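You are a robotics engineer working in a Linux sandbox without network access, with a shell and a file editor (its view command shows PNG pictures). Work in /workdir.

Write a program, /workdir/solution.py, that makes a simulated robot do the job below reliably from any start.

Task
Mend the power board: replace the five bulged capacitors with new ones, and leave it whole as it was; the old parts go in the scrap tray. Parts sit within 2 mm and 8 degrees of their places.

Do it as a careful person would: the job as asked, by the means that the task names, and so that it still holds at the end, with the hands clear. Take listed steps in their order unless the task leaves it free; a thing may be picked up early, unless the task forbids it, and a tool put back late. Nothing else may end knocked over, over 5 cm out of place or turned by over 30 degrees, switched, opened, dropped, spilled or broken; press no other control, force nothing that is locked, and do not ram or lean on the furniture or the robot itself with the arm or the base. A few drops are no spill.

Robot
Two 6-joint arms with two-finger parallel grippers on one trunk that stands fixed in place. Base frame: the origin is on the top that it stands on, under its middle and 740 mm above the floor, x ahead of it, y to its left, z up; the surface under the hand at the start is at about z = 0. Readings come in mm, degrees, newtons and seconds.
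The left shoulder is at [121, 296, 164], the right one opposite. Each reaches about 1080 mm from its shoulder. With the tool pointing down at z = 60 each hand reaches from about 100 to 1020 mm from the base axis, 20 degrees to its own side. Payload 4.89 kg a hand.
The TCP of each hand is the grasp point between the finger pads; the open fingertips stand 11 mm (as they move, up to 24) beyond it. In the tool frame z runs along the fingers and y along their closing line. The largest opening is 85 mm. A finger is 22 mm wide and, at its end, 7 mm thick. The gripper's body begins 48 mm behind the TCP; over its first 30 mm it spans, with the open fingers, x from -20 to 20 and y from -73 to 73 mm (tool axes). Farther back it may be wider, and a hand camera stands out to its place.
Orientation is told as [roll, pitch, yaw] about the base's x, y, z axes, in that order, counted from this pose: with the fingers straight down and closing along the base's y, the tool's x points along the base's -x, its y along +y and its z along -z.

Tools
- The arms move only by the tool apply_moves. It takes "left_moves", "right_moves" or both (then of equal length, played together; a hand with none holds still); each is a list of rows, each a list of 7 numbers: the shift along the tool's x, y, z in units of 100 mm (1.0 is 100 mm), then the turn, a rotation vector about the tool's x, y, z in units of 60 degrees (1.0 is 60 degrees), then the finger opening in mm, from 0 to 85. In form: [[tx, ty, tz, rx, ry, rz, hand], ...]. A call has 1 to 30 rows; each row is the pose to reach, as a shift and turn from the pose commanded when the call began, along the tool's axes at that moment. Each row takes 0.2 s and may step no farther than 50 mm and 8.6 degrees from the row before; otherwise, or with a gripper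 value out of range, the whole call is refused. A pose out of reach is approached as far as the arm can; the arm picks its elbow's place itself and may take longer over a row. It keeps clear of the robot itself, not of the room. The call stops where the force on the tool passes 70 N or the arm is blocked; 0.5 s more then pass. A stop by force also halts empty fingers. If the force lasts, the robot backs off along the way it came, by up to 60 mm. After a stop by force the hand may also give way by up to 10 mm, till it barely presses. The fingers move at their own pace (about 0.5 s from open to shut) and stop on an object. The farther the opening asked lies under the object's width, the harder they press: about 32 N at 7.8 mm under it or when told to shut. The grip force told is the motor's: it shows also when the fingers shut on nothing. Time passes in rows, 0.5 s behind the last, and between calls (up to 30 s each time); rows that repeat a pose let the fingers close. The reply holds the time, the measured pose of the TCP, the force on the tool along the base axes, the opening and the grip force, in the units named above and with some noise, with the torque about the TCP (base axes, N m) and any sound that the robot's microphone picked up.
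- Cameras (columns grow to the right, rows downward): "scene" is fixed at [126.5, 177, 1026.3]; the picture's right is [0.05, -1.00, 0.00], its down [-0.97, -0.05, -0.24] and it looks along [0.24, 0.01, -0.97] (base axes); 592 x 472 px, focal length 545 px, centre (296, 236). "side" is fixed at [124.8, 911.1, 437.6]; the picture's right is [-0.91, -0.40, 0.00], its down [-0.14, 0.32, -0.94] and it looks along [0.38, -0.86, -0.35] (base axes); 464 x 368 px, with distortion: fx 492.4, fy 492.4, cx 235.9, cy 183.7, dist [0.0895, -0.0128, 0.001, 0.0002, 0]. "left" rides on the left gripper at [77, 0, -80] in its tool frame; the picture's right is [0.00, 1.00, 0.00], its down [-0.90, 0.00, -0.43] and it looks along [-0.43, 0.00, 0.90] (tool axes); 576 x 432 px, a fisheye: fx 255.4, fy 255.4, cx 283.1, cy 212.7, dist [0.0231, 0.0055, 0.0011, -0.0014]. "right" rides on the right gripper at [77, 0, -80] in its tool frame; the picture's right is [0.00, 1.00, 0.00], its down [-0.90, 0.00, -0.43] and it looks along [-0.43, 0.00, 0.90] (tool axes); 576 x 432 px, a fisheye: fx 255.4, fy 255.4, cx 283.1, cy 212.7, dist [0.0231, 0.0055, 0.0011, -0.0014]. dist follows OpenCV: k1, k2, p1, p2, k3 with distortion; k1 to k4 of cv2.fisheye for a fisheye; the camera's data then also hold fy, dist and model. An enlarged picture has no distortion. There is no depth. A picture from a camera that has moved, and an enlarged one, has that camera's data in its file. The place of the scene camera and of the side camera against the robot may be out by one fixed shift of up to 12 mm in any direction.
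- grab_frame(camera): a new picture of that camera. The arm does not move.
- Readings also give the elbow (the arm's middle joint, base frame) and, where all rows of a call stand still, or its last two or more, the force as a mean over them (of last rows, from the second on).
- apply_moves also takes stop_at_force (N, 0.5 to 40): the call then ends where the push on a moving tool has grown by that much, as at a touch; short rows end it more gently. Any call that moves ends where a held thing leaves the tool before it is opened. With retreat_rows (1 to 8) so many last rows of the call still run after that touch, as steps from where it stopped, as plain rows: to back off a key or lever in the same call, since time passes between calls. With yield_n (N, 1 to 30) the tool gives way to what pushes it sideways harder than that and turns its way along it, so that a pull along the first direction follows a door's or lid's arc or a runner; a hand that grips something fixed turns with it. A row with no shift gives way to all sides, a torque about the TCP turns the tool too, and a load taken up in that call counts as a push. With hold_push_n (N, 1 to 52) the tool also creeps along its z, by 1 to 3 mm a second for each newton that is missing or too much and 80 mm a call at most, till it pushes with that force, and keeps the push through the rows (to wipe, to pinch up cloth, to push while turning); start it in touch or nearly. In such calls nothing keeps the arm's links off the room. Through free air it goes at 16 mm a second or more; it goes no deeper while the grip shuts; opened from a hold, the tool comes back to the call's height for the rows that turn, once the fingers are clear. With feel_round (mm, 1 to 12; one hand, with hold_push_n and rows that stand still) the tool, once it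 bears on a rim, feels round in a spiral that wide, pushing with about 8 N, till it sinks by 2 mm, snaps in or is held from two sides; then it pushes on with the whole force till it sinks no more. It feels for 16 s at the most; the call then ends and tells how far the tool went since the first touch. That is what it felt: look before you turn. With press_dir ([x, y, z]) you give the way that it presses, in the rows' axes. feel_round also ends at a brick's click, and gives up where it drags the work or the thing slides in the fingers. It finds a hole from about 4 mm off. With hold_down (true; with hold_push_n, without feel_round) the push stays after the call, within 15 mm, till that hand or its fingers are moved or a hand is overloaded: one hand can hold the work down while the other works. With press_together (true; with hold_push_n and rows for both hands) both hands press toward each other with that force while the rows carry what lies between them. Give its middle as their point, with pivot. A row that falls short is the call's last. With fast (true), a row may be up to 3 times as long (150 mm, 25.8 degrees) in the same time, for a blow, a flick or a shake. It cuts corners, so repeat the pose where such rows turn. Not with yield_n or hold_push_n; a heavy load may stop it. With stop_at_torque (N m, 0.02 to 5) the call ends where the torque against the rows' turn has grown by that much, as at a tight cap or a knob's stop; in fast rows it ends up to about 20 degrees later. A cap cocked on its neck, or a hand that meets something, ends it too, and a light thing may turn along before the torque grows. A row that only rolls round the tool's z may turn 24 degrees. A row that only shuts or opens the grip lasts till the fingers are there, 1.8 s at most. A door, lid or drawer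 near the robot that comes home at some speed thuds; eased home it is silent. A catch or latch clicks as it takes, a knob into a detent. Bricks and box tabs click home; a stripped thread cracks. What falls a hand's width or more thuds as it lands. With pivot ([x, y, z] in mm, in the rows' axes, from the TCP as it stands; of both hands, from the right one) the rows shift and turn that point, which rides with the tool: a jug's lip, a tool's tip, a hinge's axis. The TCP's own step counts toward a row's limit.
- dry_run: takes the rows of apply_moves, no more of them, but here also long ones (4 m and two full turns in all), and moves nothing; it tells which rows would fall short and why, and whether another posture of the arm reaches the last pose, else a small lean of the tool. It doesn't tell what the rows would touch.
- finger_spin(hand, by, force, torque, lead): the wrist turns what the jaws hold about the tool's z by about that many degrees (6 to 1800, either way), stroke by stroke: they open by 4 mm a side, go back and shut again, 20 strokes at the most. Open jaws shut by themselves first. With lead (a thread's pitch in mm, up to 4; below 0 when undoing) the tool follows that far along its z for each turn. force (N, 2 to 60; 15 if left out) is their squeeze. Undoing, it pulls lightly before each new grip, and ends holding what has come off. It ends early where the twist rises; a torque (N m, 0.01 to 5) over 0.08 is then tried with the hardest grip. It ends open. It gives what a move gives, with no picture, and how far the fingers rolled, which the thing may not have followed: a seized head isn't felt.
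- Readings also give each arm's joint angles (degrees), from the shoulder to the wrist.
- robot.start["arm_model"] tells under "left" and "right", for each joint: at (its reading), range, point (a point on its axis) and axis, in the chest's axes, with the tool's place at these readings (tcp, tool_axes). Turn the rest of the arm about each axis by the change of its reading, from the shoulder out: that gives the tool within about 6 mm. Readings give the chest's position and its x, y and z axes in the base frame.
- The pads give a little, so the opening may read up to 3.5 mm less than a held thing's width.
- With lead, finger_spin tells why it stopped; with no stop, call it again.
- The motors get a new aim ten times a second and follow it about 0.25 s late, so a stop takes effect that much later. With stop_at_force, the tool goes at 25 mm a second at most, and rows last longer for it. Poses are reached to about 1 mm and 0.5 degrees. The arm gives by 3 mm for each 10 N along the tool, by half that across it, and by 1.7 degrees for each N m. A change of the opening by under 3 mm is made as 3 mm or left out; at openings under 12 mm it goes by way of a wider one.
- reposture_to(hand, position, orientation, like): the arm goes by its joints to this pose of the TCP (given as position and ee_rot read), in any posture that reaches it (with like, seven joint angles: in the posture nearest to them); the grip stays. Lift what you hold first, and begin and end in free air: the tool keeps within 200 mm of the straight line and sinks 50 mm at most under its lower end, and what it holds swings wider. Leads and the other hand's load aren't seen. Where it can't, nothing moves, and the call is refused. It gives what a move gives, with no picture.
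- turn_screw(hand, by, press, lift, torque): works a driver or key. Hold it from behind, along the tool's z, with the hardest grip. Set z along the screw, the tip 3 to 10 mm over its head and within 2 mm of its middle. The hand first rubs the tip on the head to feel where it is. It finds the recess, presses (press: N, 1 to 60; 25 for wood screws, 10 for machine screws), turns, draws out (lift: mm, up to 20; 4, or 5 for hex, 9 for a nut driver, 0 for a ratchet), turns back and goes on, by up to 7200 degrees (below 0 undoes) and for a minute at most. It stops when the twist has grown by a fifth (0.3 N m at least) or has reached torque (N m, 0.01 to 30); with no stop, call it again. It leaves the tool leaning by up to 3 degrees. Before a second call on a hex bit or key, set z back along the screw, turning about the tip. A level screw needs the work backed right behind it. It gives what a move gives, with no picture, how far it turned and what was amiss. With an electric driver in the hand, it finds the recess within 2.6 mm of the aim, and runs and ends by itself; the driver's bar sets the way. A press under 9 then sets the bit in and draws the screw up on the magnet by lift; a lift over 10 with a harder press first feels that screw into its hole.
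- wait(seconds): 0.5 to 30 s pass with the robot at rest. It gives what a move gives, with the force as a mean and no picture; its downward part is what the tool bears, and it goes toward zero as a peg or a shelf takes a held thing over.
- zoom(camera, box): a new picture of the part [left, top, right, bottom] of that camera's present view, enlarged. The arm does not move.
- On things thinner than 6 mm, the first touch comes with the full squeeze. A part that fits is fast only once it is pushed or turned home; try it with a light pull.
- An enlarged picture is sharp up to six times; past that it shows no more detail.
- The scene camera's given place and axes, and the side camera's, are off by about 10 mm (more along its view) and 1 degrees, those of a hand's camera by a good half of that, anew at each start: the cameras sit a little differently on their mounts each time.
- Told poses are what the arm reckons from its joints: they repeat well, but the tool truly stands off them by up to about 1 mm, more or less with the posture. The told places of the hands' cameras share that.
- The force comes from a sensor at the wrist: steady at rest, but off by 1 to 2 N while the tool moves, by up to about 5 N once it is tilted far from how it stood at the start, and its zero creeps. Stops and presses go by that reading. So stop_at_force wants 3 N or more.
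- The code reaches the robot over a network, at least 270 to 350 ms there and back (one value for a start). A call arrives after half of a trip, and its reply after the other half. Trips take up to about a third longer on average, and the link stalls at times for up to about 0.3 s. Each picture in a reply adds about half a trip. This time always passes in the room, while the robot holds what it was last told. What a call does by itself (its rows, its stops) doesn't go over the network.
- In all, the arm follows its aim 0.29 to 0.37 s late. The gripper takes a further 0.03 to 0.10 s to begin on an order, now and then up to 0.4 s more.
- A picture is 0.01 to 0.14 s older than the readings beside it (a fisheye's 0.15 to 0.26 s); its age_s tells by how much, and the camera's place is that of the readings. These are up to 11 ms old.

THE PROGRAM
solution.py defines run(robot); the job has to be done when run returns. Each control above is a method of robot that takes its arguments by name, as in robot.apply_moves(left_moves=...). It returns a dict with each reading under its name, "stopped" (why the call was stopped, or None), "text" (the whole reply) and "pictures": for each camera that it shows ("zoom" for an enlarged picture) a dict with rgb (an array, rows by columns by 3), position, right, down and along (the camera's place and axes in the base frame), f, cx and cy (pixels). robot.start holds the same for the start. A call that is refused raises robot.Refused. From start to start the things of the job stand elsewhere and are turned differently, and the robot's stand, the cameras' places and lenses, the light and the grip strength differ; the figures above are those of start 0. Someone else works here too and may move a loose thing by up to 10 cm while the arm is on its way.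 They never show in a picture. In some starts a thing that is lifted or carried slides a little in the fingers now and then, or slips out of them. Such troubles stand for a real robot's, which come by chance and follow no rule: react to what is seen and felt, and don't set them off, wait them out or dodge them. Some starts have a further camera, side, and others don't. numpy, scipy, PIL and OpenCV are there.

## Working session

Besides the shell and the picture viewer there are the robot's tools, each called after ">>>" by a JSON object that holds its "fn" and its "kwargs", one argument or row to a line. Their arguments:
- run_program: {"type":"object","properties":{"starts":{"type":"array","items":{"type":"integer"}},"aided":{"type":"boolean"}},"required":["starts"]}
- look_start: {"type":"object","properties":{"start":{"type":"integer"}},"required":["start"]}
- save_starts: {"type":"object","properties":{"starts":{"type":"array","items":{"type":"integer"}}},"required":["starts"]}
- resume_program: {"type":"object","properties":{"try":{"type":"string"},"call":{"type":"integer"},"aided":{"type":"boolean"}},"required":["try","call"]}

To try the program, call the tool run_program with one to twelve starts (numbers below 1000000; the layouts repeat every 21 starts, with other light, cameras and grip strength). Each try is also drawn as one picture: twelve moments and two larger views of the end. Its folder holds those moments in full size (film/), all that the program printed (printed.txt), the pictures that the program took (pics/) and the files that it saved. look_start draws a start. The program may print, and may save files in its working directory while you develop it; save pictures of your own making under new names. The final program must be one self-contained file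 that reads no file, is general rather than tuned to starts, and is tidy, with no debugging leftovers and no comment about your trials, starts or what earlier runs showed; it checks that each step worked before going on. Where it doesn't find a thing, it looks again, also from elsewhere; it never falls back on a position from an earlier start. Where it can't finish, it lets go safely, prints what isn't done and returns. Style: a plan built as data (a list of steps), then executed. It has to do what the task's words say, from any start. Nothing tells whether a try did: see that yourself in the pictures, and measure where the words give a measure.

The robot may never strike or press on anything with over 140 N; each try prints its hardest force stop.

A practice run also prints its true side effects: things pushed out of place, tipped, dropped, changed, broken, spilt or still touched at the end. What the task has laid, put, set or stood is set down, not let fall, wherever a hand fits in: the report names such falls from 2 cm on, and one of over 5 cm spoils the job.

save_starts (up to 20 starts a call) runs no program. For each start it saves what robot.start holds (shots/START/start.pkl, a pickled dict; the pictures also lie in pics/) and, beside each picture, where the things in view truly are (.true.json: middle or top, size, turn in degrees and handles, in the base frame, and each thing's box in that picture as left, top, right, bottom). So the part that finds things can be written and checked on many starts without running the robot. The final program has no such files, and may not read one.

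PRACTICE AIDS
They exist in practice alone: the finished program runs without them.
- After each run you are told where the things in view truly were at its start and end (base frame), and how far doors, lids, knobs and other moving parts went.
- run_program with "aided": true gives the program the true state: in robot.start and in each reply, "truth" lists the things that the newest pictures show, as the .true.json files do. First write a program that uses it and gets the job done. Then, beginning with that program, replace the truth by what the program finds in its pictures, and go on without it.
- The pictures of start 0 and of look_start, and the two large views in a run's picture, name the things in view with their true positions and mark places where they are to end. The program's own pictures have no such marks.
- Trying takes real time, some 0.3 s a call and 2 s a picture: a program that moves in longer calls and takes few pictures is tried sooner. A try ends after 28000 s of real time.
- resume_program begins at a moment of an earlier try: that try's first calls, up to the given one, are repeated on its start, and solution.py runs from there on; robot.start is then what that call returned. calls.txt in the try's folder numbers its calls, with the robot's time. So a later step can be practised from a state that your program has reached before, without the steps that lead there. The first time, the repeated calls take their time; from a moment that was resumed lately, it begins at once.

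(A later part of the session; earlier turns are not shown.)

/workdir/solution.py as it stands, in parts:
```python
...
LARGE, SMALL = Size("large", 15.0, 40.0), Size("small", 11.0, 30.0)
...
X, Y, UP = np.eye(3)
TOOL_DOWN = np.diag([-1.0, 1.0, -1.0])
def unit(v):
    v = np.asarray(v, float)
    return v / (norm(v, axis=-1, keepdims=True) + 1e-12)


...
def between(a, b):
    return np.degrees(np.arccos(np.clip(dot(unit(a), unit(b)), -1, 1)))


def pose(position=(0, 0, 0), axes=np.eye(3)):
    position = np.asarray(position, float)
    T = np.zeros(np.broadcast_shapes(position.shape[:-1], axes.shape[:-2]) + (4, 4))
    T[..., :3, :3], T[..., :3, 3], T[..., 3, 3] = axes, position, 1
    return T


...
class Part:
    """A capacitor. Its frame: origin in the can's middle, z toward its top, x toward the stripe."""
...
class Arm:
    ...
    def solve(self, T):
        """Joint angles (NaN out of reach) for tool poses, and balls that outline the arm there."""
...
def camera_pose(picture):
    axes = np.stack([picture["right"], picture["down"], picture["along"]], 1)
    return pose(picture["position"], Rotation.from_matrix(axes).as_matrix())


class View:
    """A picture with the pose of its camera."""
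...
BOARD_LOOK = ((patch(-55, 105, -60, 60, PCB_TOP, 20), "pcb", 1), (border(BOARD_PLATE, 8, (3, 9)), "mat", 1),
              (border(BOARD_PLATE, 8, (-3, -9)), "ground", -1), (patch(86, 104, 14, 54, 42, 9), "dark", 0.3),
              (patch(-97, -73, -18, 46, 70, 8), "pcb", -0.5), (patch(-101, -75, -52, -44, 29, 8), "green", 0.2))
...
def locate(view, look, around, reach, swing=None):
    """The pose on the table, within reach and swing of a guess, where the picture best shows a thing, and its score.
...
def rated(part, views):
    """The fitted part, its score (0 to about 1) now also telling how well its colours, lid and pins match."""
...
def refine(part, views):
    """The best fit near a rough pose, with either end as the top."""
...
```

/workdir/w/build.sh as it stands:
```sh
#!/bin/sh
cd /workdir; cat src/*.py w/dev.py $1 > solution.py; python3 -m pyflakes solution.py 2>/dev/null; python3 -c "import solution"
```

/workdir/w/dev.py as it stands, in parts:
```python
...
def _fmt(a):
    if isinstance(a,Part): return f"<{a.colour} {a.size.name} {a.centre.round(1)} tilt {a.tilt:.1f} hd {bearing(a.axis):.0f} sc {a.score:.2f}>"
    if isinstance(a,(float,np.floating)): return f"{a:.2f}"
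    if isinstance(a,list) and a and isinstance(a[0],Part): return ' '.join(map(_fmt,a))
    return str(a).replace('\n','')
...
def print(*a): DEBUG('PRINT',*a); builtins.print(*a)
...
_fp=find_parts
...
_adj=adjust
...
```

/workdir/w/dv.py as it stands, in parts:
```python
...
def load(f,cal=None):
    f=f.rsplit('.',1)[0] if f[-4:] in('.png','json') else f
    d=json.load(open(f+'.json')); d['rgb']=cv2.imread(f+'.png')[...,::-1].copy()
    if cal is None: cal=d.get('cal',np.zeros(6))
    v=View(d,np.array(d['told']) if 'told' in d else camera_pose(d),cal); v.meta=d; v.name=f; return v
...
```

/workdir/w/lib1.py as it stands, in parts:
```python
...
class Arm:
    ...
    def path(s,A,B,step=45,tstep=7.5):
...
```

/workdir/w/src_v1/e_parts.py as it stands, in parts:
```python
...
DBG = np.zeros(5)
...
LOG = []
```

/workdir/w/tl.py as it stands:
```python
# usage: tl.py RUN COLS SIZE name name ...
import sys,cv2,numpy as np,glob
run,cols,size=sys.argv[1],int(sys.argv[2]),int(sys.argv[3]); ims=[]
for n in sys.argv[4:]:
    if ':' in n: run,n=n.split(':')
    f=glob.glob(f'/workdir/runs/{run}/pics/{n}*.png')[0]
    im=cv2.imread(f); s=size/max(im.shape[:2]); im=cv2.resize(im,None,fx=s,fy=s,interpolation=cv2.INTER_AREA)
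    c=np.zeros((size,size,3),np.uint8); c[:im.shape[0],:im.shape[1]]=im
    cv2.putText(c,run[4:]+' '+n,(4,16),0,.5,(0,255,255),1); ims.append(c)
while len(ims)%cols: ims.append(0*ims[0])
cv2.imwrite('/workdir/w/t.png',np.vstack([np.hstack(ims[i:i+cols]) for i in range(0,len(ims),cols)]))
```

>>> {"fn": "run_program", "kwargs": {
  "starts": [126,127,128,129,130,131,132,133,134,135,136]
}}

```text
start 126: the program ran to its end; ended at 887 s after 446 calls; force stops 0; side effects: none; picture: runs/038_start126/film.png
truly, at the start (base frame, mm): new capacitor middle [509.0, 140.0, 15.0], turned 70.0 degrees; new capacitor middle [456.0, 261.0, 19.0], turned -14.0 degrees; new capacitor middle [434.0, 331.0, 15.0], turned 39.0 degrees; new capacitor middle [300.0, 370.0, 11.0], turned -112.0 degrees; new capacitor middle [365.0, 376.0, 11.0], turned -41.0 degrees; bulged capacitor middle [382.0, 58.0, 35.0], turned -90.0 degrees; bulged capacitor middle [322.0, 58.0, 35.0], turned -90.0 degrees; bulged capacitor middle [390.0, -2.0, 30.0], turned -90.0 degrees; bulged capacitor middle [342.0, -2.0, 30.0], turned -90.0 degrees; bulged capacitor middle [312.0, -48.0, 30.0], turned -90.0 degrees; scrap top [350.0, -186.0, 8.0], turned -90.0 degrees; recap leaflet middle [637.0, 44.0, 133.0], turned -91.0 degrees; microfibre cloth middle [335.0, 512.0, 15.0], its own corners [[419.0, 480.0, 9.0], [357.0, 535.0, 1.0], [215.0, 560.0, 1.0], [357.0, 409.0, 1.0]], 26% lying open; power board middle [350.0, 36.0, 37.0], turned -90.0 degrees; recap kit mat middle [350.0, 36.0, 6.0], turned -90.0 degrees; scrap tray middle [350.0, -186.0, 17.0], turned -90.0 degrees
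truly, at the end (base frame, mm): new capacitor middle [323.0, 59.0, 35.0], turned -90.0 degrees; new capacitor middle [383.0, 59.0, 35.0], turned -90.0 degrees; new capacitor middle [392.0, -1.0, 30.0], turned -90.0 degrees; new capacitor middle [314.0, -47.0, 30.0], turned -90.0 degrees; new capacitor middle [344.0, -1.0, 30.0], turned -90.0 degrees; bulged capacitor middle [321.0, -203.0, 23.0], turned 30.0 degrees; bulged capacitor middle [376.0, -192.0, 23.0], turned -120.0 degrees; bulged capacitor middle [374.0, -148.0, 19.0], turned -120.0 degrees; bulged capacitor middle [301.0, -146.0, 19.0], turned -120.0 degrees; bulged capacitor middle [284.0, -225.0, 19.0], turned -57.0 degrees; scrap top [351.0, -185.0, 8.0], turned -90.0 degrees; power board middle [351.0, 37.0, 37.0], turned -90.0 degrees; recap kit mat middle [351.0, 37.0, 6.0], turned -90.0 degrees; recap leaflet middle [637.0, 44.0, 133.0], turned -91.0 degrees; scrap tray middle [351.0, -185.0, 17.0], turned -90.0 degrees
All five capacitors are replaced.

start 127: the program ran to its end; ended at 957 s after 463 calls; force stops 0; side effects: none; picture: runs/038_start127/film.png
truly, at the start (base frame, mm): new capacitor middle [514.0, 155.0, 15.0], turned 55.0 degrees; new capacitor middle [482.0, 290.0, 19.0], turned -89.0 degrees; new capacitor middle [419.0, 190.0, 18.0], turned 180.0 degrees; new capacitor middle [259.0, 207.0, 15.0], turned 92.0 degrees; new capacitor middle [347.0, 247.0, 24.0], turned 0.0 degrees; bulged capacitor middle [382.0, 8.0, 35.0], turned -90.0 degrees; bulged capacitor middle [322.0, 8.0, 35.0], turned -90.0 degrees; bulged capacitor middle [390.0, -52.0, 30.0], turned -90.0 degrees; bulged capacitor middle [342.0, -52.0, 30.0], turned -90.0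 degrees; bulged capacitor middle [312.0, -98.0, 30.0], turned -90.0 degrees; scrap top [350.0, -236.0, 8.0], turned -90.0 degrees; recap leaflet middle [634.0, 2.0, 133.0], turned -92.0 degrees; power board middle [350.0, -14.0, 37.0], turned -90.0 degrees; scrap tray middle [350.0, -236.0, 17.0], turned -90.0 degrees; recap kit mat middle [350.0, -14.0, 6.0], turned -90.0 degrees; microfibre cloth middle [335.0, 462.0, 15.0], its own corners [[419.0, 430.0, 9.0], [357.0, 485.0, 1.0], [215.0, 510.0, 1.0], [357.0, 359.0, 1.0]], 26% lying open
truly, at the end (base frame, mm): new capacitor middle [323.0, 9.0, 35.0], turned -90.0 degrees; new capacitor middle [383.0, 9.0, 35.0], turned -90.0 degrees; new capacitor middle [343.0, -51.0, 30.0], turned -90.0 degrees; new capacitor middle [313.0, -97.0, 30.0], turned -90.0 degrees; new capacitor middle [391.0, -51.0, 30.0], turned -90.0 degrees; bulged capacitor middle [408.0, -200.0, 23.0], turned 59.0 degrees; bulged capacitor middle [400.0, -260.0, 23.0], turned 30.0 degrees; bulged capacitor middle [311.0, -271.0, 19.0], turned -60.0 degrees; bulged capacitor middle [368.0, -206.0, 19.0], turned -123.0 degrees; bulged capacitor middle [295.0, -217.0, 19.0], turned -150.0 degrees; scrap top [351.0, -235.0, 8.0], turned -90.0 degrees; power board middle [351.0, -13.0, 37.0], turned -90.0 degrees; recap kit mat middle [351.0, -13.0, 6.0], turned -90.0 degrees; recap leaflet middle [634.0, 2.0, 133.0], turned -92.0 degrees; scrap tray middle [351.0, -235.0, 17.0], turned -90.0 degrees
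All five capacitors are replaced.

start 128: the program ran to its end; ended at 956 s after 472 calls; force stops 0; side effects: none; picture: runs/038_start128/film.png
truly, at the start (base frame, mm): new capacitor middle [491.0, -14.0, 19.0], turned 39.0 degrees; new capacitor middle [265.0, 90.0, 19.0], turned 103.0 degrees; new capacitor middle [473.0, 224.0, 15.0], turned -81.0 degrees; new capacitor middle [321.0, 243.0, 15.0], turned -141.0 degrees; new capacitor middle [362.0, 253.0, 15.0], turned 91.0 degrees; bulged capacitor middle [382.0, -42.0, 35.0], turned -90.0 degrees; bulged capacitor middle [322.0, -42.0, 35.0], turned -90.0 degrees; bulged capacitor middle [390.0, -102.0, 30.0], turned -90.0 degrees; bulged capacitor middle [342.0, -102.0, 30.0], turned -90.0 degrees; bulged capacitor middle [312.0, -148.0, 30.0], turned -90.0 degrees; scrap top [350.0, -286.0, 8.0], turned -90.0 degrees; recap leaflet middle [611.0, -159.0, 133.0], turned -89.0 degrees; scrap tray middle [350.0, -286.0, 17.0], turned -90.0 degrees; power board middle [350.0, -64.0, 37.0], turned -90.0 degrees; recap kit mat middle [350.0, -64.0, 6.0], turned -90.0 degrees; microfibre cloth middle [335.0, 412.0, 15.0], its own corners [[419.0, 380.0, 9.0], [357.0, 435.0, 1.0], [215.0, 460.0, 1.0], [357.0, 309.0, 1.0]], 26% lying open
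truly, at the end (base frame, mm): new capacitor middle [323.0, -41.0, 35.0], turned -90.0 degrees; new capacitor middle [383.0, -41.0, 35.0], turned -90.0 degrees; new capacitor middle [344.0, -101.0, 30.0], turned -90.0 degrees; new capacitor middle [314.0, -147.0, 30.0], turned -90.0 degrees; new capacitor middle [392.0, -101.0, 30.0], turned -90.0 degrees; bulged capacitor middle [398.0, -323.0, 23.0], turned 0.0 degrees; bulged capacitor middle [399.0, -263.0, 23.0], turned 31.0 degrees; bulged capacitor middle [315.0, -277.0, 19.0], turned 0.0 degrees; bulged capacitor middle [301.0, -323.0, 19.0], turned -60.0 degrees; bulged capacitor middle [361.0, -295.0, 19.0], turned 84.0 degrees; scrap top [351.0, -285.0, 8.0], turned -90.0 degrees; power board middle [351.0, -63.0, 37.0], turned -90.0 degrees; recap kit mat middle [351.0, -63.0, 6.0], turned -90.0 degrees; recap leaflet middle [611.0, -159.0, 133.0], turned -89.0 degrees; scrap tray middle [351.0, -285.0, 17.0], turned -90.0 degrees; microfibre cloth middle [335.0, 412.0, 15.0], its own corners [[419.0, 380.0, 9.0], [357.0, 435.0, 1.0], [215.0, 460.0, 1.0], [357.0, 309.0, 1.0]], 26% lying open
fit a new C3: the part slipped out of the fingers
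All five capacitors are replaced.

start 129: the program ran to its end; ended at 930 s after 467 calls; force stops 0; side effects: none; picture: runs/038_start129/film.png
truly, at the start (base frame, mm): new capacitor middle [513.0, -23.0, 15.0], turned 0.0 degrees; new capacitor middle [288.0, 202.0, 22.0], turned -7.0 degrees; new capacitor middle [259.0, 121.0, 15.0], turned 142.0 degrees; new capacitor middle [238.0, 243.0, 15.0], turned 101.0 degrees; new capacitor middle [295.0, 282.0, 15.0], turned -4.0 degrees; bulged capacitor middle [382.0, 8.0, 35.0], turned -90.0 degrees; bulged capacitor middle [322.0, 8.0, 35.0], turned -90.0 degrees; bulged capacitor middle [390.0, -52.0, 30.0], turned -90.0 degrees; bulged capacitor middle [342.0, -52.0, 30.0], turned -90.0 degrees; bulged capacitor middle [312.0, -98.0, 30.0], turned -90.0 degrees; scrap top [350.0, -236.0, 8.0], turned -90.0 degrees; recap leaflet middle [625.0, -28.0, 133.0], turned -89.0 degrees; scrap tray middle [350.0, -236.0, 17.0], turned -90.0 degrees; power board middle [350.0, -14.0, 37.0], turned -90.0 degrees; microfibre cloth middle [335.0, 462.0, 15.0], its own corners [[419.0, 430.0, 9.0], [357.0, 485.0, 1.0], [215.0, 510.0, 1.0], [357.0, 359.0, 1.0]], 26% lying open; recap kit mat middle [350.0, -14.0, 6.0], turned -90.0 degrees
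truly, at the end (base frame, mm): new capacitor middle [323.0, 9.0, 35.0], turned -90.0 degrees; new capacitor middle [383.0, 9.0, 35.0], turned -90.0 degrees; new capacitor middle [344.0, -51.0, 30.0], turned -90.0 degrees; new capacitor middle [392.0, -51.0, 30.0], turned -90.0 degrees; new capacitor middle [314.0, -97.0, 30.0], turned -90.0 degrees; bulged capacitor middle [327.0, -195.0, 23.0], turned -90.0 degrees; bulged capacitor middle [382.0, -245.0, 23.0], turned -120.0 degrees; bulged capacitor middle [372.0, -196.0, 19.0], turned -120.0 degrees; bulged capacitor middle [315.0, -274.0, 19.0], turned -60.0 degrees; bulged capacitor middle [291.0, -217.0, 19.0], turned -150.0 degrees; scrap top [351.0, -232.0, 8.0], turned -90.0 degrees; power board middle [351.0, -13.0, 37.0], turned -90.0 degrees; recap kit mat middle [351.0, -13.0, 6.0], turned -90.0 degrees; recap leaflet middle [625.0, -28.0, 133.0], turned -89.0 degrees; scrap tray middle [351.0, -232.0, 17.0], turned -90.0 degrees
fit a new C3: a part is not where it was
All five capacitors are replaced.

start 130: the program ran to its end; ended at 882 s after 439 calls; force stops 0; side effects: none; picture: runs/038_start130/film.png
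truly, at the start (base frame, mm): new capacitor middle [399.0, 15.0, 19.0], turned -175.0 degrees; new capacitor middle [151.0, 240.0, 23.0], turned 171.0 degrees; new capacitor middle [341.0, 298.0, 15.0], turned 122.0 degrees; new capacitor middle [299.0, 382.0, 15.0], turned 125.0 degrees; new capacitor middle [279.0, 442.0, 11.0], turned -35.0 degrees; bulged capacitor middle [332.0, 108.0, 35.0], turned -90.0 degrees; bulged capacitor middle [272.0, 108.0, 35.0], turned -90.0 degrees; bulged capacitor middle [340.0, 48.0, 30.0], turned -90.0 degrees; bulged capacitor middle [292.0, 48.0, 30.0], turned -90.0 degrees; bulged capacitor middle [262.0, 2.0, 30.0], turned -90.0 degrees; scrap top [300.0, -136.0, 8.0], turned -90.0 degrees; recap leaflet middle [563.0, 54.0, 133.0], turned -91.0 degrees; microfibre cloth middle [285.0, 562.0, 15.0], its own corners [[369.0, 530.0, 9.0], [307.0, 585.0, 1.0], [165.0, 610.0, 1.0], [307.0, 459.0, 1.0]], 26% lying open; power board middle [300.0, 86.0, 37.0], turned -90.0 degrees; scrap tray middle [300.0, -136.0, 17.0], turned -90.0 degrees; recap kit mat middle [300.0, 86.0, 6.0], turned -90.0 degrees
truly, at the end (base frame, mm): new capacitor middle [273.0, 110.0, 35.0], turned -90.0 degrees; new capacitor middle [333.0, 110.0, 35.0], turned -90.0 degrees; new capacitor middle [342.0, 49.0, 30.0], turned -90.0 degrees; new capacitor middle [264.0, 3.0, 30.0], turned -90.0 degrees; new capacitor middle [294.0, 49.0, 30.0], turned -90.0 degrees; bulged capacitor middle [274.0, -133.0, 23.0], turned 60.0 degrees; bulged capacitor middle [351.0, -162.0, 23.0], turned 30.0 degrees; bulged capacitor middle [320.0, -98.0, 19.0], turned -120.0 degrees; bulged capacitor middle [252.0, -177.0, 19.0], turned -61.0 degrees; bulged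 capacitor middle [238.0, -99.0, 19.0], turned -120.0 degrees; scrap top [301.0, -135.0, 8.0], turned -90.0 degrees; power board middle [301.0, 87.0, 37.0], turned -90.0 degrees; recap kit mat middle [301.0, 87.0, 6.0], turned -90.0 degrees; recap leaflet middle [563.0, 54.0, 133.0], turned -91.0 degrees; scrap tray middle [301.0, -135.0, 17.0], turned -90.0 degrees
All five capacitors are replaced.

start 131: the program ran to its end; ended at 2519 s after 1206 calls; force stops 0; side effects: none; picture: runs/038_start131/film.png
truly, at the start (base frame, mm): new capacitor middle [462.0, 247.0, 19.0], turned 74.0 degrees; new capacitor middle [251.0, 223.0, 19.0], turned -21.0 degrees; new capacitor middle [509.0, 308.0, 11.0], turned 112.0 degrees; new capacitor middle [235.0, 431.0, 11.0], turned -22.0 degrees; new capacitor middle [264.0, 344.0, 20.0], turned 170.0 degrees; bulged capacitor middle [382.0, 108.0, 35.0], turned -90.0 degrees; bulged capacitor middle [322.0, 108.0, 35.0], turned -90.0 degrees; bulged capacitor middle [390.0, 48.0, 30.0], turned -90.0 degrees; bulged capacitor middle [342.0, 48.0, 30.0], turned -90.0 degrees; bulged capacitor middle [312.0, 2.0, 30.0], turned -90.0 degrees; scrap top [350.0, -136.0, 8.0], turned -90.0 degrees; microfibre cloth middle [335.0, 562.0, 15.0], its own corners [[419.0, 530.0, 9.0], [357.0, 585.0, 1.0], [215.0, 610.0, 1.0], [357.0, 459.0, 1.0]], 26% lying open; power board middle [350.0, 86.0, 37.0], turned -90.0 degrees; recap kit mat middle [350.0, 86.0, 6.0], turned -90.0 degrees; recap leaflet middle [627.0, 45.0, 133.0], turned -92.0 degrees; scrap tray middle [350.0, -136.0, 17.0], turned -90.0 degrees
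truly, at the end (base frame, mm): new capacitor middle [323.0, 109.0, 35.0], turned -90.0 degrees; new capacitor middle [383.0, 110.0, 35.0], turned -90.0 degrees; new capacitor middle [343.0, 49.0, 30.0], turned -90.0 degrees; new capacitor middle [313.0, 3.0, 30.0], turned -90.0 degrees; new capacitor middle [391.0, 49.0, 30.0], turned -90.0 degrees; bulged capacitor middle [447.0, 108.0, 27.0], turned -90.0 degrees; bulged capacitor middle [399.0, -150.0, 23.0], turned 30.0 degrees; bulged capacitor middle [371.0, -99.0, 19.0], turned -120.0 degrees; bulged capacitor middle [301.0, -172.0, 19.0], turned -60.0 degrees; bulged capacitor middle [288.0, -99.0, 19.0], turned -120.0 degrees; scrap top [351.0, -135.0, 8.0], turned -90.0 degrees; power board middle [351.0, 87.0, 37.0], turned -90.0 degrees; recap kit mat middle [351.0, 87.0, 6.0], turned -90.0 degrees; scrap tray middle [351.0, -135.0, 17.0], turned -90.0 degrees; recap leaflet middle [627.0, 45.0, 133.0], turned -92.0 degrees
put the old C1 in the tray: the part slipped out of the fingers
Not every old part could be made out in the tray, but none lies elsewhere.
Not every old part could be made out in the tray, but none lies elsewhere.
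fit a new C1: a part is not where it was
fit a new C1: the part and its stripe cannot be made out in the fingers
fit a new C4: the part slipped out of the fingers
fit a new C4: a part is not where it was
fit a new C5: the part slipped out of the fingers
All five capacitors are replaced.

start 132: the program ran to its end; ended at 857 s after 427 calls; force stops 0; side effects: none; picture: runs/038_start132/film.png
truly, at the start (base frame, mm): new capacitor middle [509.0, 38.0, 15.0], turned -130.0 degrees; new capacitor middle [279.0, 142.0, 19.0], turned 132.0 degrees; new capacitor middle [503.0, 273.0, 13.0], turned -5.0 degrees; new capacitor middle [337.0, 273.0, 15.0], turned -148.0 degrees; new capacitor middle [277.0, 205.0, 15.0], turned 79.0 degrees; bulged capacitor middle [382.0, 8.0, 35.0], turned -90.0 degrees; bulged capacitor middle [322.0, 8.0, 35.0], turned -90.0 degrees; bulged capacitor middle [390.0, -52.0, 30.0], turned -90.0 degrees; bulged capacitor middle [342.0, -52.0, 30.0], turned -90.0 degrees; bulged capacitor middle [312.0, -98.0, 30.0], turned -90.0 degrees; scrap top [350.0, -236.0, 8.0], turned -90.0 degrees; recap leaflet middle [633.0, -73.0, 133.0], turned -92.0 degrees; power board middle [350.0, -14.0, 37.0], turned -90.0 degrees; scrap tray middle [350.0, -236.0, 17.0], turned -90.0 degrees; recap kit mat middle [350.0, -14.0, 6.0], turned -90.0 degrees; microfibre cloth middle [335.0, 462.0, 15.0], its own corners [[419.0, 430.0, 9.0], [357.0, 485.0, 1.0], [215.0, 510.0, 1.0], [357.0, 359.0, 1.0]], 26% lying open
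truly, at the end (base frame, mm): new capacitor middle [323.0, 9.0, 35.0], turned -90.0 degrees; new capacitor middle [383.0, 9.0, 35.0], turned -90.0 degrees; new capacitor middle [344.0, -51.0, 30.0], turned -90.0 degrees; new capacitor middle [392.0, -51.0, 30.0], turned -90.0 degrees; new capacitor middle [314.0, -97.0, 30.0], turned -90.0 degrees; bulged capacitor middle [337.0, -212.0, 23.0], turned -120.0 degrees; bulged capacitor middle [397.0, -209.0, 23.0], turned -180.0 degrees; bulged capacitor middle [312.0, -272.0, 19.0], turned -60.0 degrees; bulged capacitor middle [287.0, -223.0, 19.0], turned -150.0 degrees; bulged capacitor middle [411.0, -271.0, 19.0], turned -120.0 degrees; scrap top [351.0, -235.0, 8.0], turned -90.0 degrees; power board middle [351.0, -13.0, 37.0], turned -90.0 degrees; recap kit mat middle [351.0, -13.0, 6.0], turned -90.0 degrees; recap leaflet middle [633.0, -73.0, 133.0], turned -92.0 degrees; scrap tray middle [351.0, -235.0, 17.0], turned -90.0 degrees
All five capacitors are replaced.

start 133: the program ran to its end; ended at 881 s after 432 calls; force stops 0; side effects: none; picture: runs/038_start133/film.png
truly, at the start (base frame, mm): new capacitor middle [454.0, 188.0, 19.0], turned -6.0 degrees; new capacitor middle [187.0, 202.0, 15.0], turned -19.0 degrees; new capacitor middle [409.0, 374.0, 11.0], turned 128.0 degrees; new capacitor middle [259.0, 325.0, 15.0], turned -118.0 degrees; new capacitor middle [324.0, 351.0, 15.0], turned 165.0 degrees; bulged capacitor middle [382.0, 58.0, 35.0], turned -90.0 degrees; bulged capacitor middle [322.0, 58.0, 35.0], turned -90.0 degrees; bulged capacitor middle [390.0, -2.0, 30.0], turned -90.0 degrees; bulged capacitor middle [342.0, -2.0, 30.0],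 turned -90.0 degrees; bulged capacitor middle [312.0, -48.0, 30.0], turned -90.0 degrees; scrap top [350.0, -186.0, 8.0], turned -90.0 degrees; microfibre cloth middle [335.0, 512.0, 15.0], its own corners [[419.0, 480.0, 9.0], [357.0, 535.0, 1.0], [215.0, 560.0, 1.0], [357.0, 409.0, 1.0]], 26% lying open; power board middle [350.0, 36.0, 37.0], turned -90.0 degrees; recap leaflet middle [619.0, -60.0, 133.0], turned -91.0 degrees; recap kit mat middle [350.0, 36.0, 6.0], turned -90.0 degrees; scrap tray middle [350.0, -186.0, 17.0], turned -90.0 degrees
truly, at the end (base frame, mm): new capacitor middle [323.0, 59.0, 35.0], turned -90.0 degrees; new capacitor middle [383.0, 59.0, 35.0], turned -90.0 degrees; new capacitor middle [313.0, -47.0, 30.0], turned -90.0 degrees; new capacitor middle [343.0, -1.0, 30.0], turned -90.0 degrees; new capacitor middle [391.0, -1.0, 30.0], turned -90.0 degrees; bulged capacitor middle [336.0, -163.0, 23.0], turned -180.0 degrees; bulged capacitor middle [369.0, -211.0, 23.0], turned -30.0 degrees; bulged capacitor middle [409.0, -161.0, 19.0], turned 150.0 degrees; bulged capacitor middle [313.0, -226.0, 19.0], turned -60.0 degrees; bulged capacitor middle [291.0, -169.0, 19.0], turned -150.0 degrees; scrap top [351.0, -185.0, 8.0], turned -90.0 degrees; power board middle [351.0, 37.0, 37.0], turned -90.0 degrees; recap kit mat middle [351.0, 37.0, 6.0], turned -90.0 degrees; scrap tray middle [351.0, -185.0, 17.0], turned -90.0 degrees; recap leaflet middle [619.0, -60.0, 133.0], turned -91.0 degrees
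All five capacitors are replaced.

start 134: the program ran to its end; ended at 950 s after 463 calls; force stops 0; side effects: none; picture: runs/038_start134/film.png
truly, at the start (base frame, mm): new capacitor middle [427.0, 236.0, 19.0], turned -23.0 degrees; new capacitor middle [398.0, 411.0, 23.0], turned 106.0 degrees; new capacitor middle [135.0, 265.0, 11.0], turned 118.0 degrees; new capacitor middle [232.0, 454.0, 11.0], turned -68.0 degrees; new capacitor middle [186.0, 298.0, 15.0], turned 32.0 degrees; bulged capacitor middle [332.0, 108.0, 35.0], turned -90.0 degrees; bulged capacitor middle [272.0, 108.0, 35.0], turned -90.0 degrees; bulged capacitor middle [340.0, 48.0, 30.0], turned -90.0 degrees; bulged capacitor middle [292.0, 48.0, 30.0], turned -90.0 degrees; bulged capacitor middle [262.0, 2.0, 30.0], turned -90.0 degrees; scrap top [300.0, -136.0, 8.0], turned -90.0 degrees; recap leaflet middle [573.0, 71.0, 133.0], turned -90.0 degrees; power board middle [300.0, 86.0, 37.0], turned -90.0 degrees; recap kit mat middle [300.0, 86.0, 6.0], turned -90.0 degrees; scrap tray middle [300.0, -136.0, 17.0], turned -90.0 degrees; microfibre cloth middle [285.0, 562.0, 15.0], its own corners [[369.0, 530.0, 9.0], [307.0, 585.0, 1.0], [165.0, 610.0, 1.0], [307.0, 459.0, 1.0]], 26% lying open
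truly, at the end (base frame, mm): new capacitor middle [273.0, 109.0, 35.0], turned -90.0 degrees; new capacitor middle [333.0, 109.0, 35.0], turned -90.0 degrees; new capacitor middle [341.0, 49.0, 30.0], turned -90.0 degrees; new capacitor middle [263.0, 3.0, 30.0], turned -90.0 degrees; new capacitor middle [293.0, 49.0, 30.0], turned -90.0 degrees; bulged capacitor middle [289.0, -146.0, 23.0], turned -179.0 degrees; bulged capacitor middle [344.0, -168.0, 23.0], turned 30.0 degrees; bulged capacitor middle [323.0, -100.0, 19.0], turned -120.0 degrees; bulged capacitor middle [255.0, -93.0, 19.0], turned -120.0 degrees; bulged capacitor middle [237.0, -171.0, 19.0], turned -60.0 degrees; scrap top [301.0, -135.0, 8.0], turned -90.0 degrees; power board middle [301.0, 87.0, 37.0], turned -90.0 degrees; recap kit mat middle [301.0, 87.0, 6.0], turned -90.0 degrees; recap leaflet middle [573.0, 71.0, 133.0], turned -90.0 degrees; scrap tray middle [301.0, -135.0, 17.0], turned -90.0 degrees
fit a new C5: a part is not where it was
All five capacitors are replaced.

start 135: the program ran to its end; ended at 932 s after 456 calls; force stops 0; side effects: none; picture: runs/038_start135/film.png
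truly, at the start (base frame, mm): new capacitor middle [452.0, 142.0, 19.0], turned 83.0 degrees; new capacitor middle [179.0, 321.0, 15.0], turned -59.0 degrees; new capacitor middle [190.0, 196.0, 11.0], turned 72.0 degrees; new capacitor middle [218.0, 320.0, 15.0], turned -38.0 degrees; new capacitor middle [310.0, 298.0, 22.0], turned -89.0 degrees; bulged capacitor middle [382.0, 58.0, 35.0], turned -90.0 degrees; bulged capacitor middle [322.0, 58.0, 35.0], turned -90.0 degrees; bulged capacitor middle [390.0, -2.0, 30.0], turned -90.0 degrees; bulged capacitor middle [342.0, -2.0, 30.0], turned -90.0 degrees; bulged capacitor middle [312.0, -48.0, 30.0], turned -90.0 degrees; scrap top [350.0, -186.0, 8.0], turned -90.0 degrees; recap leaflet middle [639.0, 60.0, 133.0], turned -90.0 degrees; microfibre cloth middle [335.0, 512.0, 15.0], its own corners [[419.0, 480.0, 9.0], [357.0, 535.0, 1.0], [215.0, 560.0, 1.0], [357.0, 409.0, 1.0]], 26% lying open; scrap tray middle [350.0, -186.0, 17.0], turned -90.0 degrees; power board middle [350.0, 36.0, 37.0], turned -90.0 degrees; recap kit mat middle [350.0, 36.0, 6.0], turned -90.0 degrees
truly, at the end (base frame, mm): new capacitor middle [383.0, 60.0, 35.0], turned -90.0 degrees; new capacitor middle [323.0, 60.0, 35.0], turned -90.0 degrees; new capacitor middle [391.0, -1.0, 30.0], turned -90.0 degrees; new capacitor middle [314.0, -47.0, 30.0], turned -90.0 degrees; new capacitor middle [343.0, -1.0, 30.0], turned -90.0 degrees; bulged capacitor middle [328.0, -151.0, 23.0], turned 180.0 degrees; bulged capacitor middle [389.0, -161.0, 23.0], turned 90.0 degrees; bulged capacitor middle [403.0, -210.0, 19.0], turned 30.0 degrees; bulged capacitor middle [312.0, -225.0, 19.0], turned -60.0 degrees; bulged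 capacitor middle [289.0, -171.0, 19.0], turned -150.0 degrees; scrap top [351.0, -185.0, 8.0], turned -90.0 degrees; power board middle [351.0, 37.0, 37.0], turned -90.0 degrees; recap kit mat middle [351.0, 37.0, 6.0], turned -90.0 degrees; scrap tray middle [351.0, -185.0, 17.0], turned -90.0 degrees; recap leaflet middle [639.0, 60.0, 133.0], turned -90.0 degrees
fit a new C5: a part is not where it was
All five capacitors are replaced.

start 136: the program ran to its end; ended at 1185 s after 620 calls; force stops 0; side effects: none; picture: runs/038_start136/film.png
truly, at the start (base frame, mm): new capacitor middle [509.0, 220.0, 15.0], turned -51.0 degrees; new capacitor middle [511.0, 280.0, 15.0], turned -113.0 degrees; new capacitor middle [226.0, 292.0, 15.0], turned 75.0 degrees; new capacitor middle [325.0, 200.0, 15.0], turned -170.0 degrees; new capacitor middle [316.0, 259.0, 20.0], turned -15.0 degrees; bulged capacitor middle [382.0, 8.0, 35.0], turned -90.0 degrees; bulged capacitor middle [322.0, 8.0, 35.0], turned -90.0 degrees; bulged capacitor middle [390.0, -52.0, 30.0], turned -90.0 degrees; bulged capacitor middle [342.0, -52.0, 30.0], turned -90.0 degrees; bulged capacitor middle [312.0, -98.0, 30.0], turned -90.0 degrees; scrap top [350.0, -236.0, 8.0], turned -90.0 degrees; recap leaflet middle [639.0, 10.0, 133.0], turned -90.0 degrees; microfibre cloth middle [335.0, 462.0, 15.0], its own corners [[419.0, 430.0, 9.0], [357.0, 485.0, 1.0], [215.0, 510.0, 1.0], [357.0, 359.0, 1.0]], 26% lying open; scrap tray middle [350.0, -236.0, 17.0], turned -90.0 degrees; power board middle [350.0, -14.0, 37.0], turned -90.0 degrees; recap kit mat middle [350.0, -14.0, 6.0], turned -90.0 degrees
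truly, at the end (base frame, mm): new capacitor middle [383.0, 9.0, 35.0], turned -90.0 degrees; new capacitor middle [323.0, 9.0, 35.0], turned -90.0 degrees; new capacitor middle [314.0, -97.0, 30.0], turned -90.0 degrees; new capacitor middle [344.0, -51.0, 30.0], turned -90.0 degrees; new capacitor middle [392.0, -51.0, 30.0], turned -90.0 degrees; bulged capacitor middle [291.0, -227.0, 23.0], turned 150.0 degrees; bulged capacitor middle [373.0, -262.0, 23.0], turned -90.0 degrees; bulged capacitor middle [404.0, -198.0, 19.0], turned -92.0 degrees; bulged capacitor middle [314.0, -193.0, 19.0], turned -120.0 degrees; bulged capacitor middle [301.0, -274.0, 19.0], turned -60.0 degrees; scrap top [351.0, -235.0, 8.0], turned -90.0 degrees; power board middle [351.0, -13.0, 37.0], turned -90.0 degrees; recap kit mat middle [351.0, -13.0, 6.0], turned -90.0 degrees; recap leaflet middle [639.0, 10.0, 133.0], turned -90.0 degrees; scrap tray middle [351.0, -235.0, 17.0], turned -90.0 degrees
put the old C1 in the tray: the part slipped out of the fingers
fit a new C1: the part met something on its way down
fit a new C1: the part met something on its way down
All five capacitors are replaced.
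```

```bash
cd /workdir && python3 - <<'E'
import glob,json,numpy as np
P=np.array([447,108,27.])
out=[]
for f in sorted(glob.glob('runs/038_start131/pics/*.json'),key=lambda f:int(f.split('/')[-1].split('_')[0]))[4:]:
    n=f.split('/')[-1][:-5]
    if not 150<int(n.split('_')[0])<520: continue
    d=json.load(open(f)); v=P-d['position']; l=np.array([v@d['right'],v@d['down'],v@d['along']])
    u=l[:2]/l[2]*d['f']+[d['cx'],d['cy']]
    out.append(n+('*' if 'zoom' in n and l[2]>0 and (abs(u-288)<230).all() else ''))
print(*out)
E
```

```text
151_zoom 159_zoom* 169_right 173_zoom 181_zoom 191_right 195_zoom* 198_zoom* 201_zoom* 205_zoom 208_zoom 211_zoom 214_zoom 218_zoom 221_zoom 224_zoom 227_zoom 231_zoom 234_zoom* 237_zoom 240_zoom 244_zoom 247_zoom 250_zoom 254_zoom 257_zoom 260_zoom 264_right 267_zoom* 270_zoom* 273_zoom* 277_zoom 280_zoom 283_zoom 286_zoom* 290_zoom 293_zoom* 296_zoom 299_zoom* 303_zoom 306_zoom 309_zoom* 312_zoom* 316_right 319_zoom 322_zoom 325_zoom 328_zoom 332_zoom 335_zoom 338_zoom 341_zoom 344_zoom 348_zoom 351_zoom 354_zoom 357_zoom* 360_zoom* 363_zoom* 367_right 370_zoom 373_zoom 376_zoom 379_zoom* 383_zoom 386_zoom 389_zoom 392_zoom 395_zoom 399_zoom 402_zoom 405_zoom 408_zoom* 411_zoom* 414_zoom* 418_right 421_zoom 424_zoom 427_zoom 430_zoom 433_zoom 436_zoom 440_zoom 443_zoom 446_zoom 449_zoom 452_zoom 455_zoom 459_right 462_zoom 465_zoom 468_zoom 471_right 474_zoom* 477_zoom* 480_zoom* 484_zoom 487_zoom 490_zoom 493_zoom 496_zoom 499_zoom 502_zoom 505_zoom 508_zoom 511_zoom 514_zoom 518_zoom
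```

View /workdir/runs/038_start131/film.png

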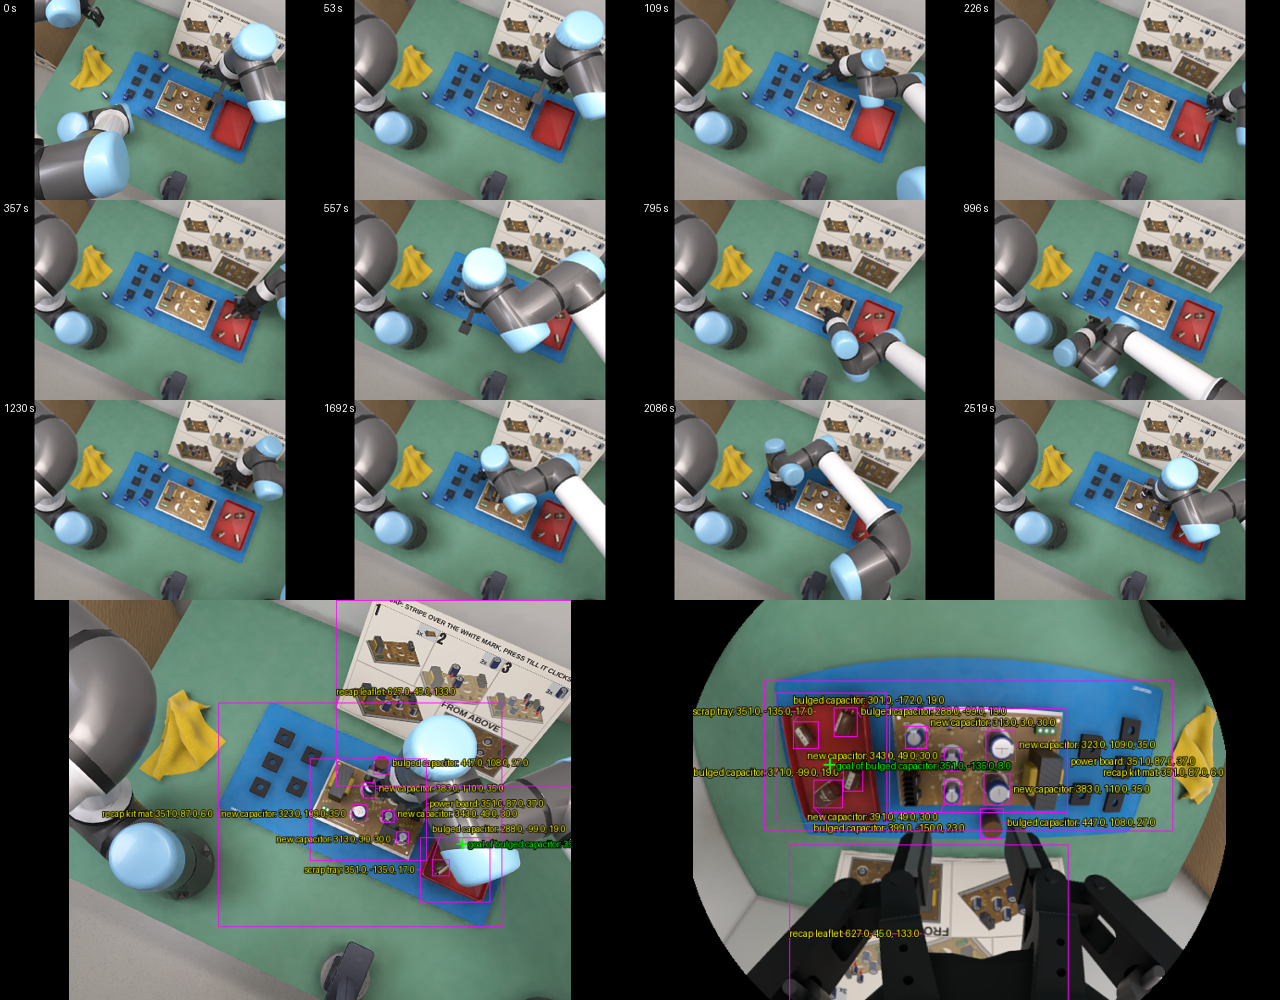

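```bash
cd /workdir && python3 w/tl.py 038_start131 3 440 191 195 198 201 267 270
```

```text
(no output)
```

View /workdir/w/t.png

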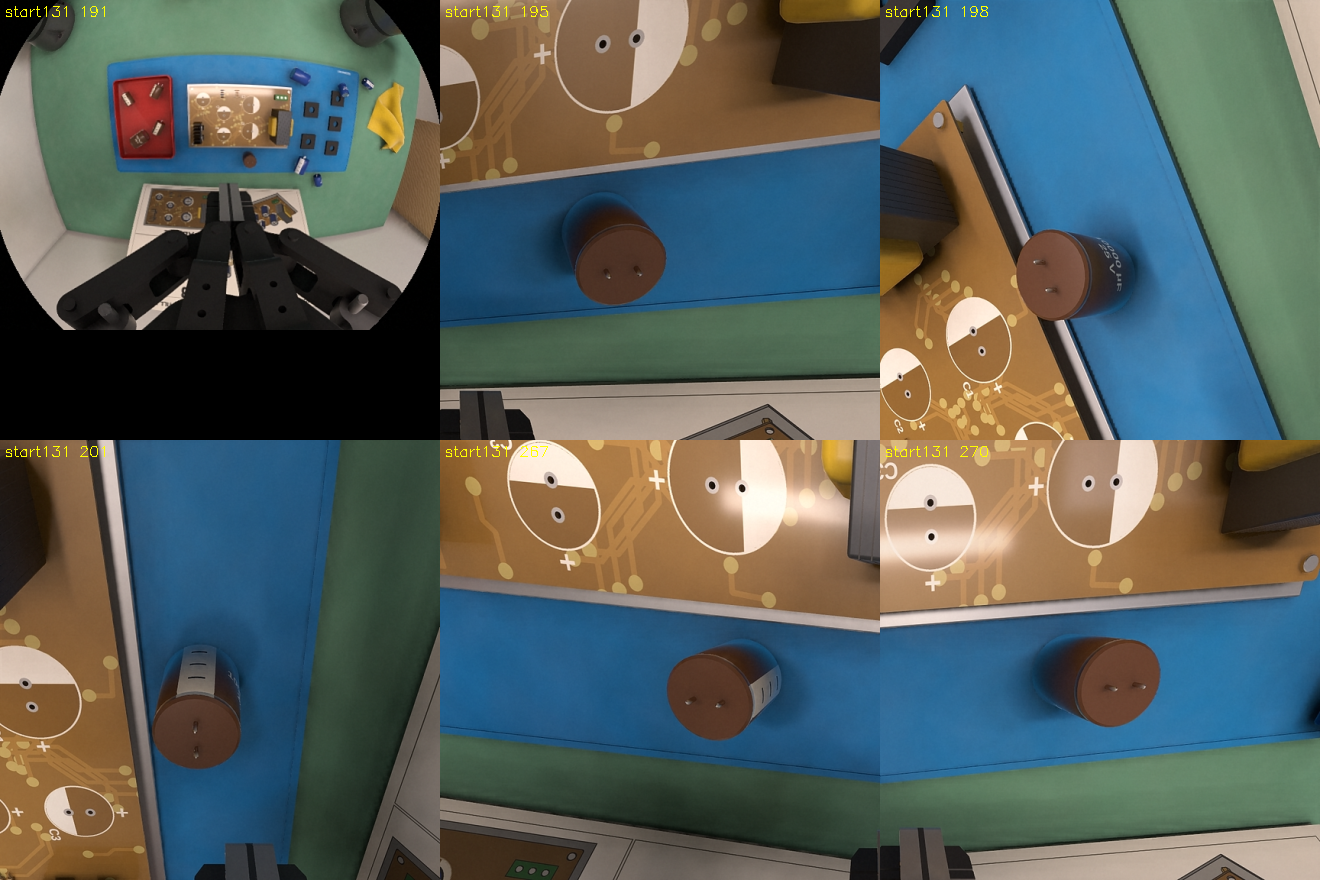

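```bash
cd /workdir && sh w/build.sh && cat > w/rv.py <<'E'
import sys,json,cv2,glob,time,builtins,numpy as np
sys.path.insert(0,'/workdir')
import solution as S
from solution import *
S.DEBUG=lambda *a:None
print=builtins.print
def V(run,n,cal=np.zeros(6)):
    f=glob.glob(f'/workdir/runs/{run}/pics/{int(n):03d}_*.png')[0]
    p=json.load(open(f[:-3]+'json')); p['rgb']=cv2.imread(f)[...,::-1]
    return View(p,camera_pose(p),cal)
def nums(run,kind): return sorted(int(f.split('/')[-1].split('_')[0]) for f in glob.glob(f'/workdir/runs/{run}/pics/*_{kind}.png'))
def calib(run):
    v=V(run,nums(run,'right')[1]); b,_=locate(v,BOARD_LOOK,pose(v.position*(1,1,0)),400)
    return S._adj([V(run,n) for n in nums(run,'zoom')[:4]],b)
def target(views):
    A=0;b=0
    for v in views:
        d=unit(v.at[:3,:3]@np.append((np.array(v.rgb.shape[1::-1])/2-v.middle)/v.focal,1)); M=np.eye(3)-np.outer(d,d); A=A+M; b=b+M@v.position
    return np.linalg.solve(A,b)
E
cat > w/t_131.py <<'E'
from rv import *
run='038_start131'; board,cal=calib(run); print(cal)
for ns in ((195,198,201),(267,270,273),(357,360,363),(408,411,414),(474,477,480)):
    vs=[V(run,n,cal) for n in ns]; t=target(vs); LOG.clear()
    r=S._fp(vs,True,t,51,[]); print(ns,t,[round(between(v.position-t,UP)) for v in vs],[S._fmt(p) for p in r],[(round(a,2),b[:2]) for a,b in LOG[:3]])
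    p=refine(Part(LARGE,True,pose((447,108,25),TOOL_DOWN)),vs); rated(replace(p,score=1),vs); print('   true start',S._fmt(p),DBG)
E
cd w && python3 t_131.py
```

```text
[-7.18  4.14  1.38  0.23 -0.15 -0.1 ]
(195, 198, 201) [451.94 125.78   9.24] [28, 30, 24] [] [(np.float64(0.79), [(0.36, 'l'), (0.35, 'l')]), (np.float64(0.62), [(0.32, 's'), (0.28, 's')]), (np.float64(0.51), [(0.19, 's'), (0.16, 'l')])]
   true start <old large [446.7 107.6  23.4] tilt 179.9 hd -123 sc 0.48> [1.   0.27 0.   0.01 0.25]
(267, 270, 273) [445.2   90.94  32.08] [31, 28, 33] [] [(np.float64(0.79), [(0.34, 'l'), (0.31, 'l')]), (np.float64(0.47), [(0.16, 'l'), (0.04, 's')]), (np.float64(0.45), [(0.34, 's'), (0.28, 's')])]
   true start <old large [446.7 107.6  23.2] tilt 179.6 hd -114 sc 0.40> [1.   0.2  0.   0.01 0.31]
(357, 360, 363) [387.71  60.52  32.91] [34, 31, 27] [] [(np.float64(0.39), [(0.24, 's'), (0.22, 's')]), (np.float64(0.34), [(0.25, 's'), (0.05, 's')]), (np.float64(0.34), [(0.15, 'l'), (0.13, 's')])]
   true start <old large [446.7 108.1  22.2] tilt 179.1 hd -3 sc 0.19> [1.   0.28 0.   0.25 0.07]
(408, 411, 414) [426.45  98.95  14.32] [25, 28, 31] [] [(np.float64(0.61), [(0.24, 'l'), (0.19, 's')]), (np.float64(0.57), [(0.29, 's'), (0.29, 's')]), (np.float64(0.45), [(0.18, 's'), (0.18, 's')])]
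   true start <old large [446.6 107.7  23.2] tilt 179.8 hd -101 sc 0.40> [1.   0.3  0.   0.19 0.21]
(474, 477, 480) [451.59 125.85   9.92] [29, 30, 24] [] [(np.float64(0.79), [(0.36, 's'), (0.35, 'l')]), (np.float64(0.63), [(0.4, 's'), (0.26, 's')]), (np.float64(0.5), [(0.11, 'l'), (0.08, 'l')])]
   true start <old large [446.7 107.7  23.5] tilt 180.0 hd -155 sc 0.50> [1.   0.27 0.   0.01 0.34]
```

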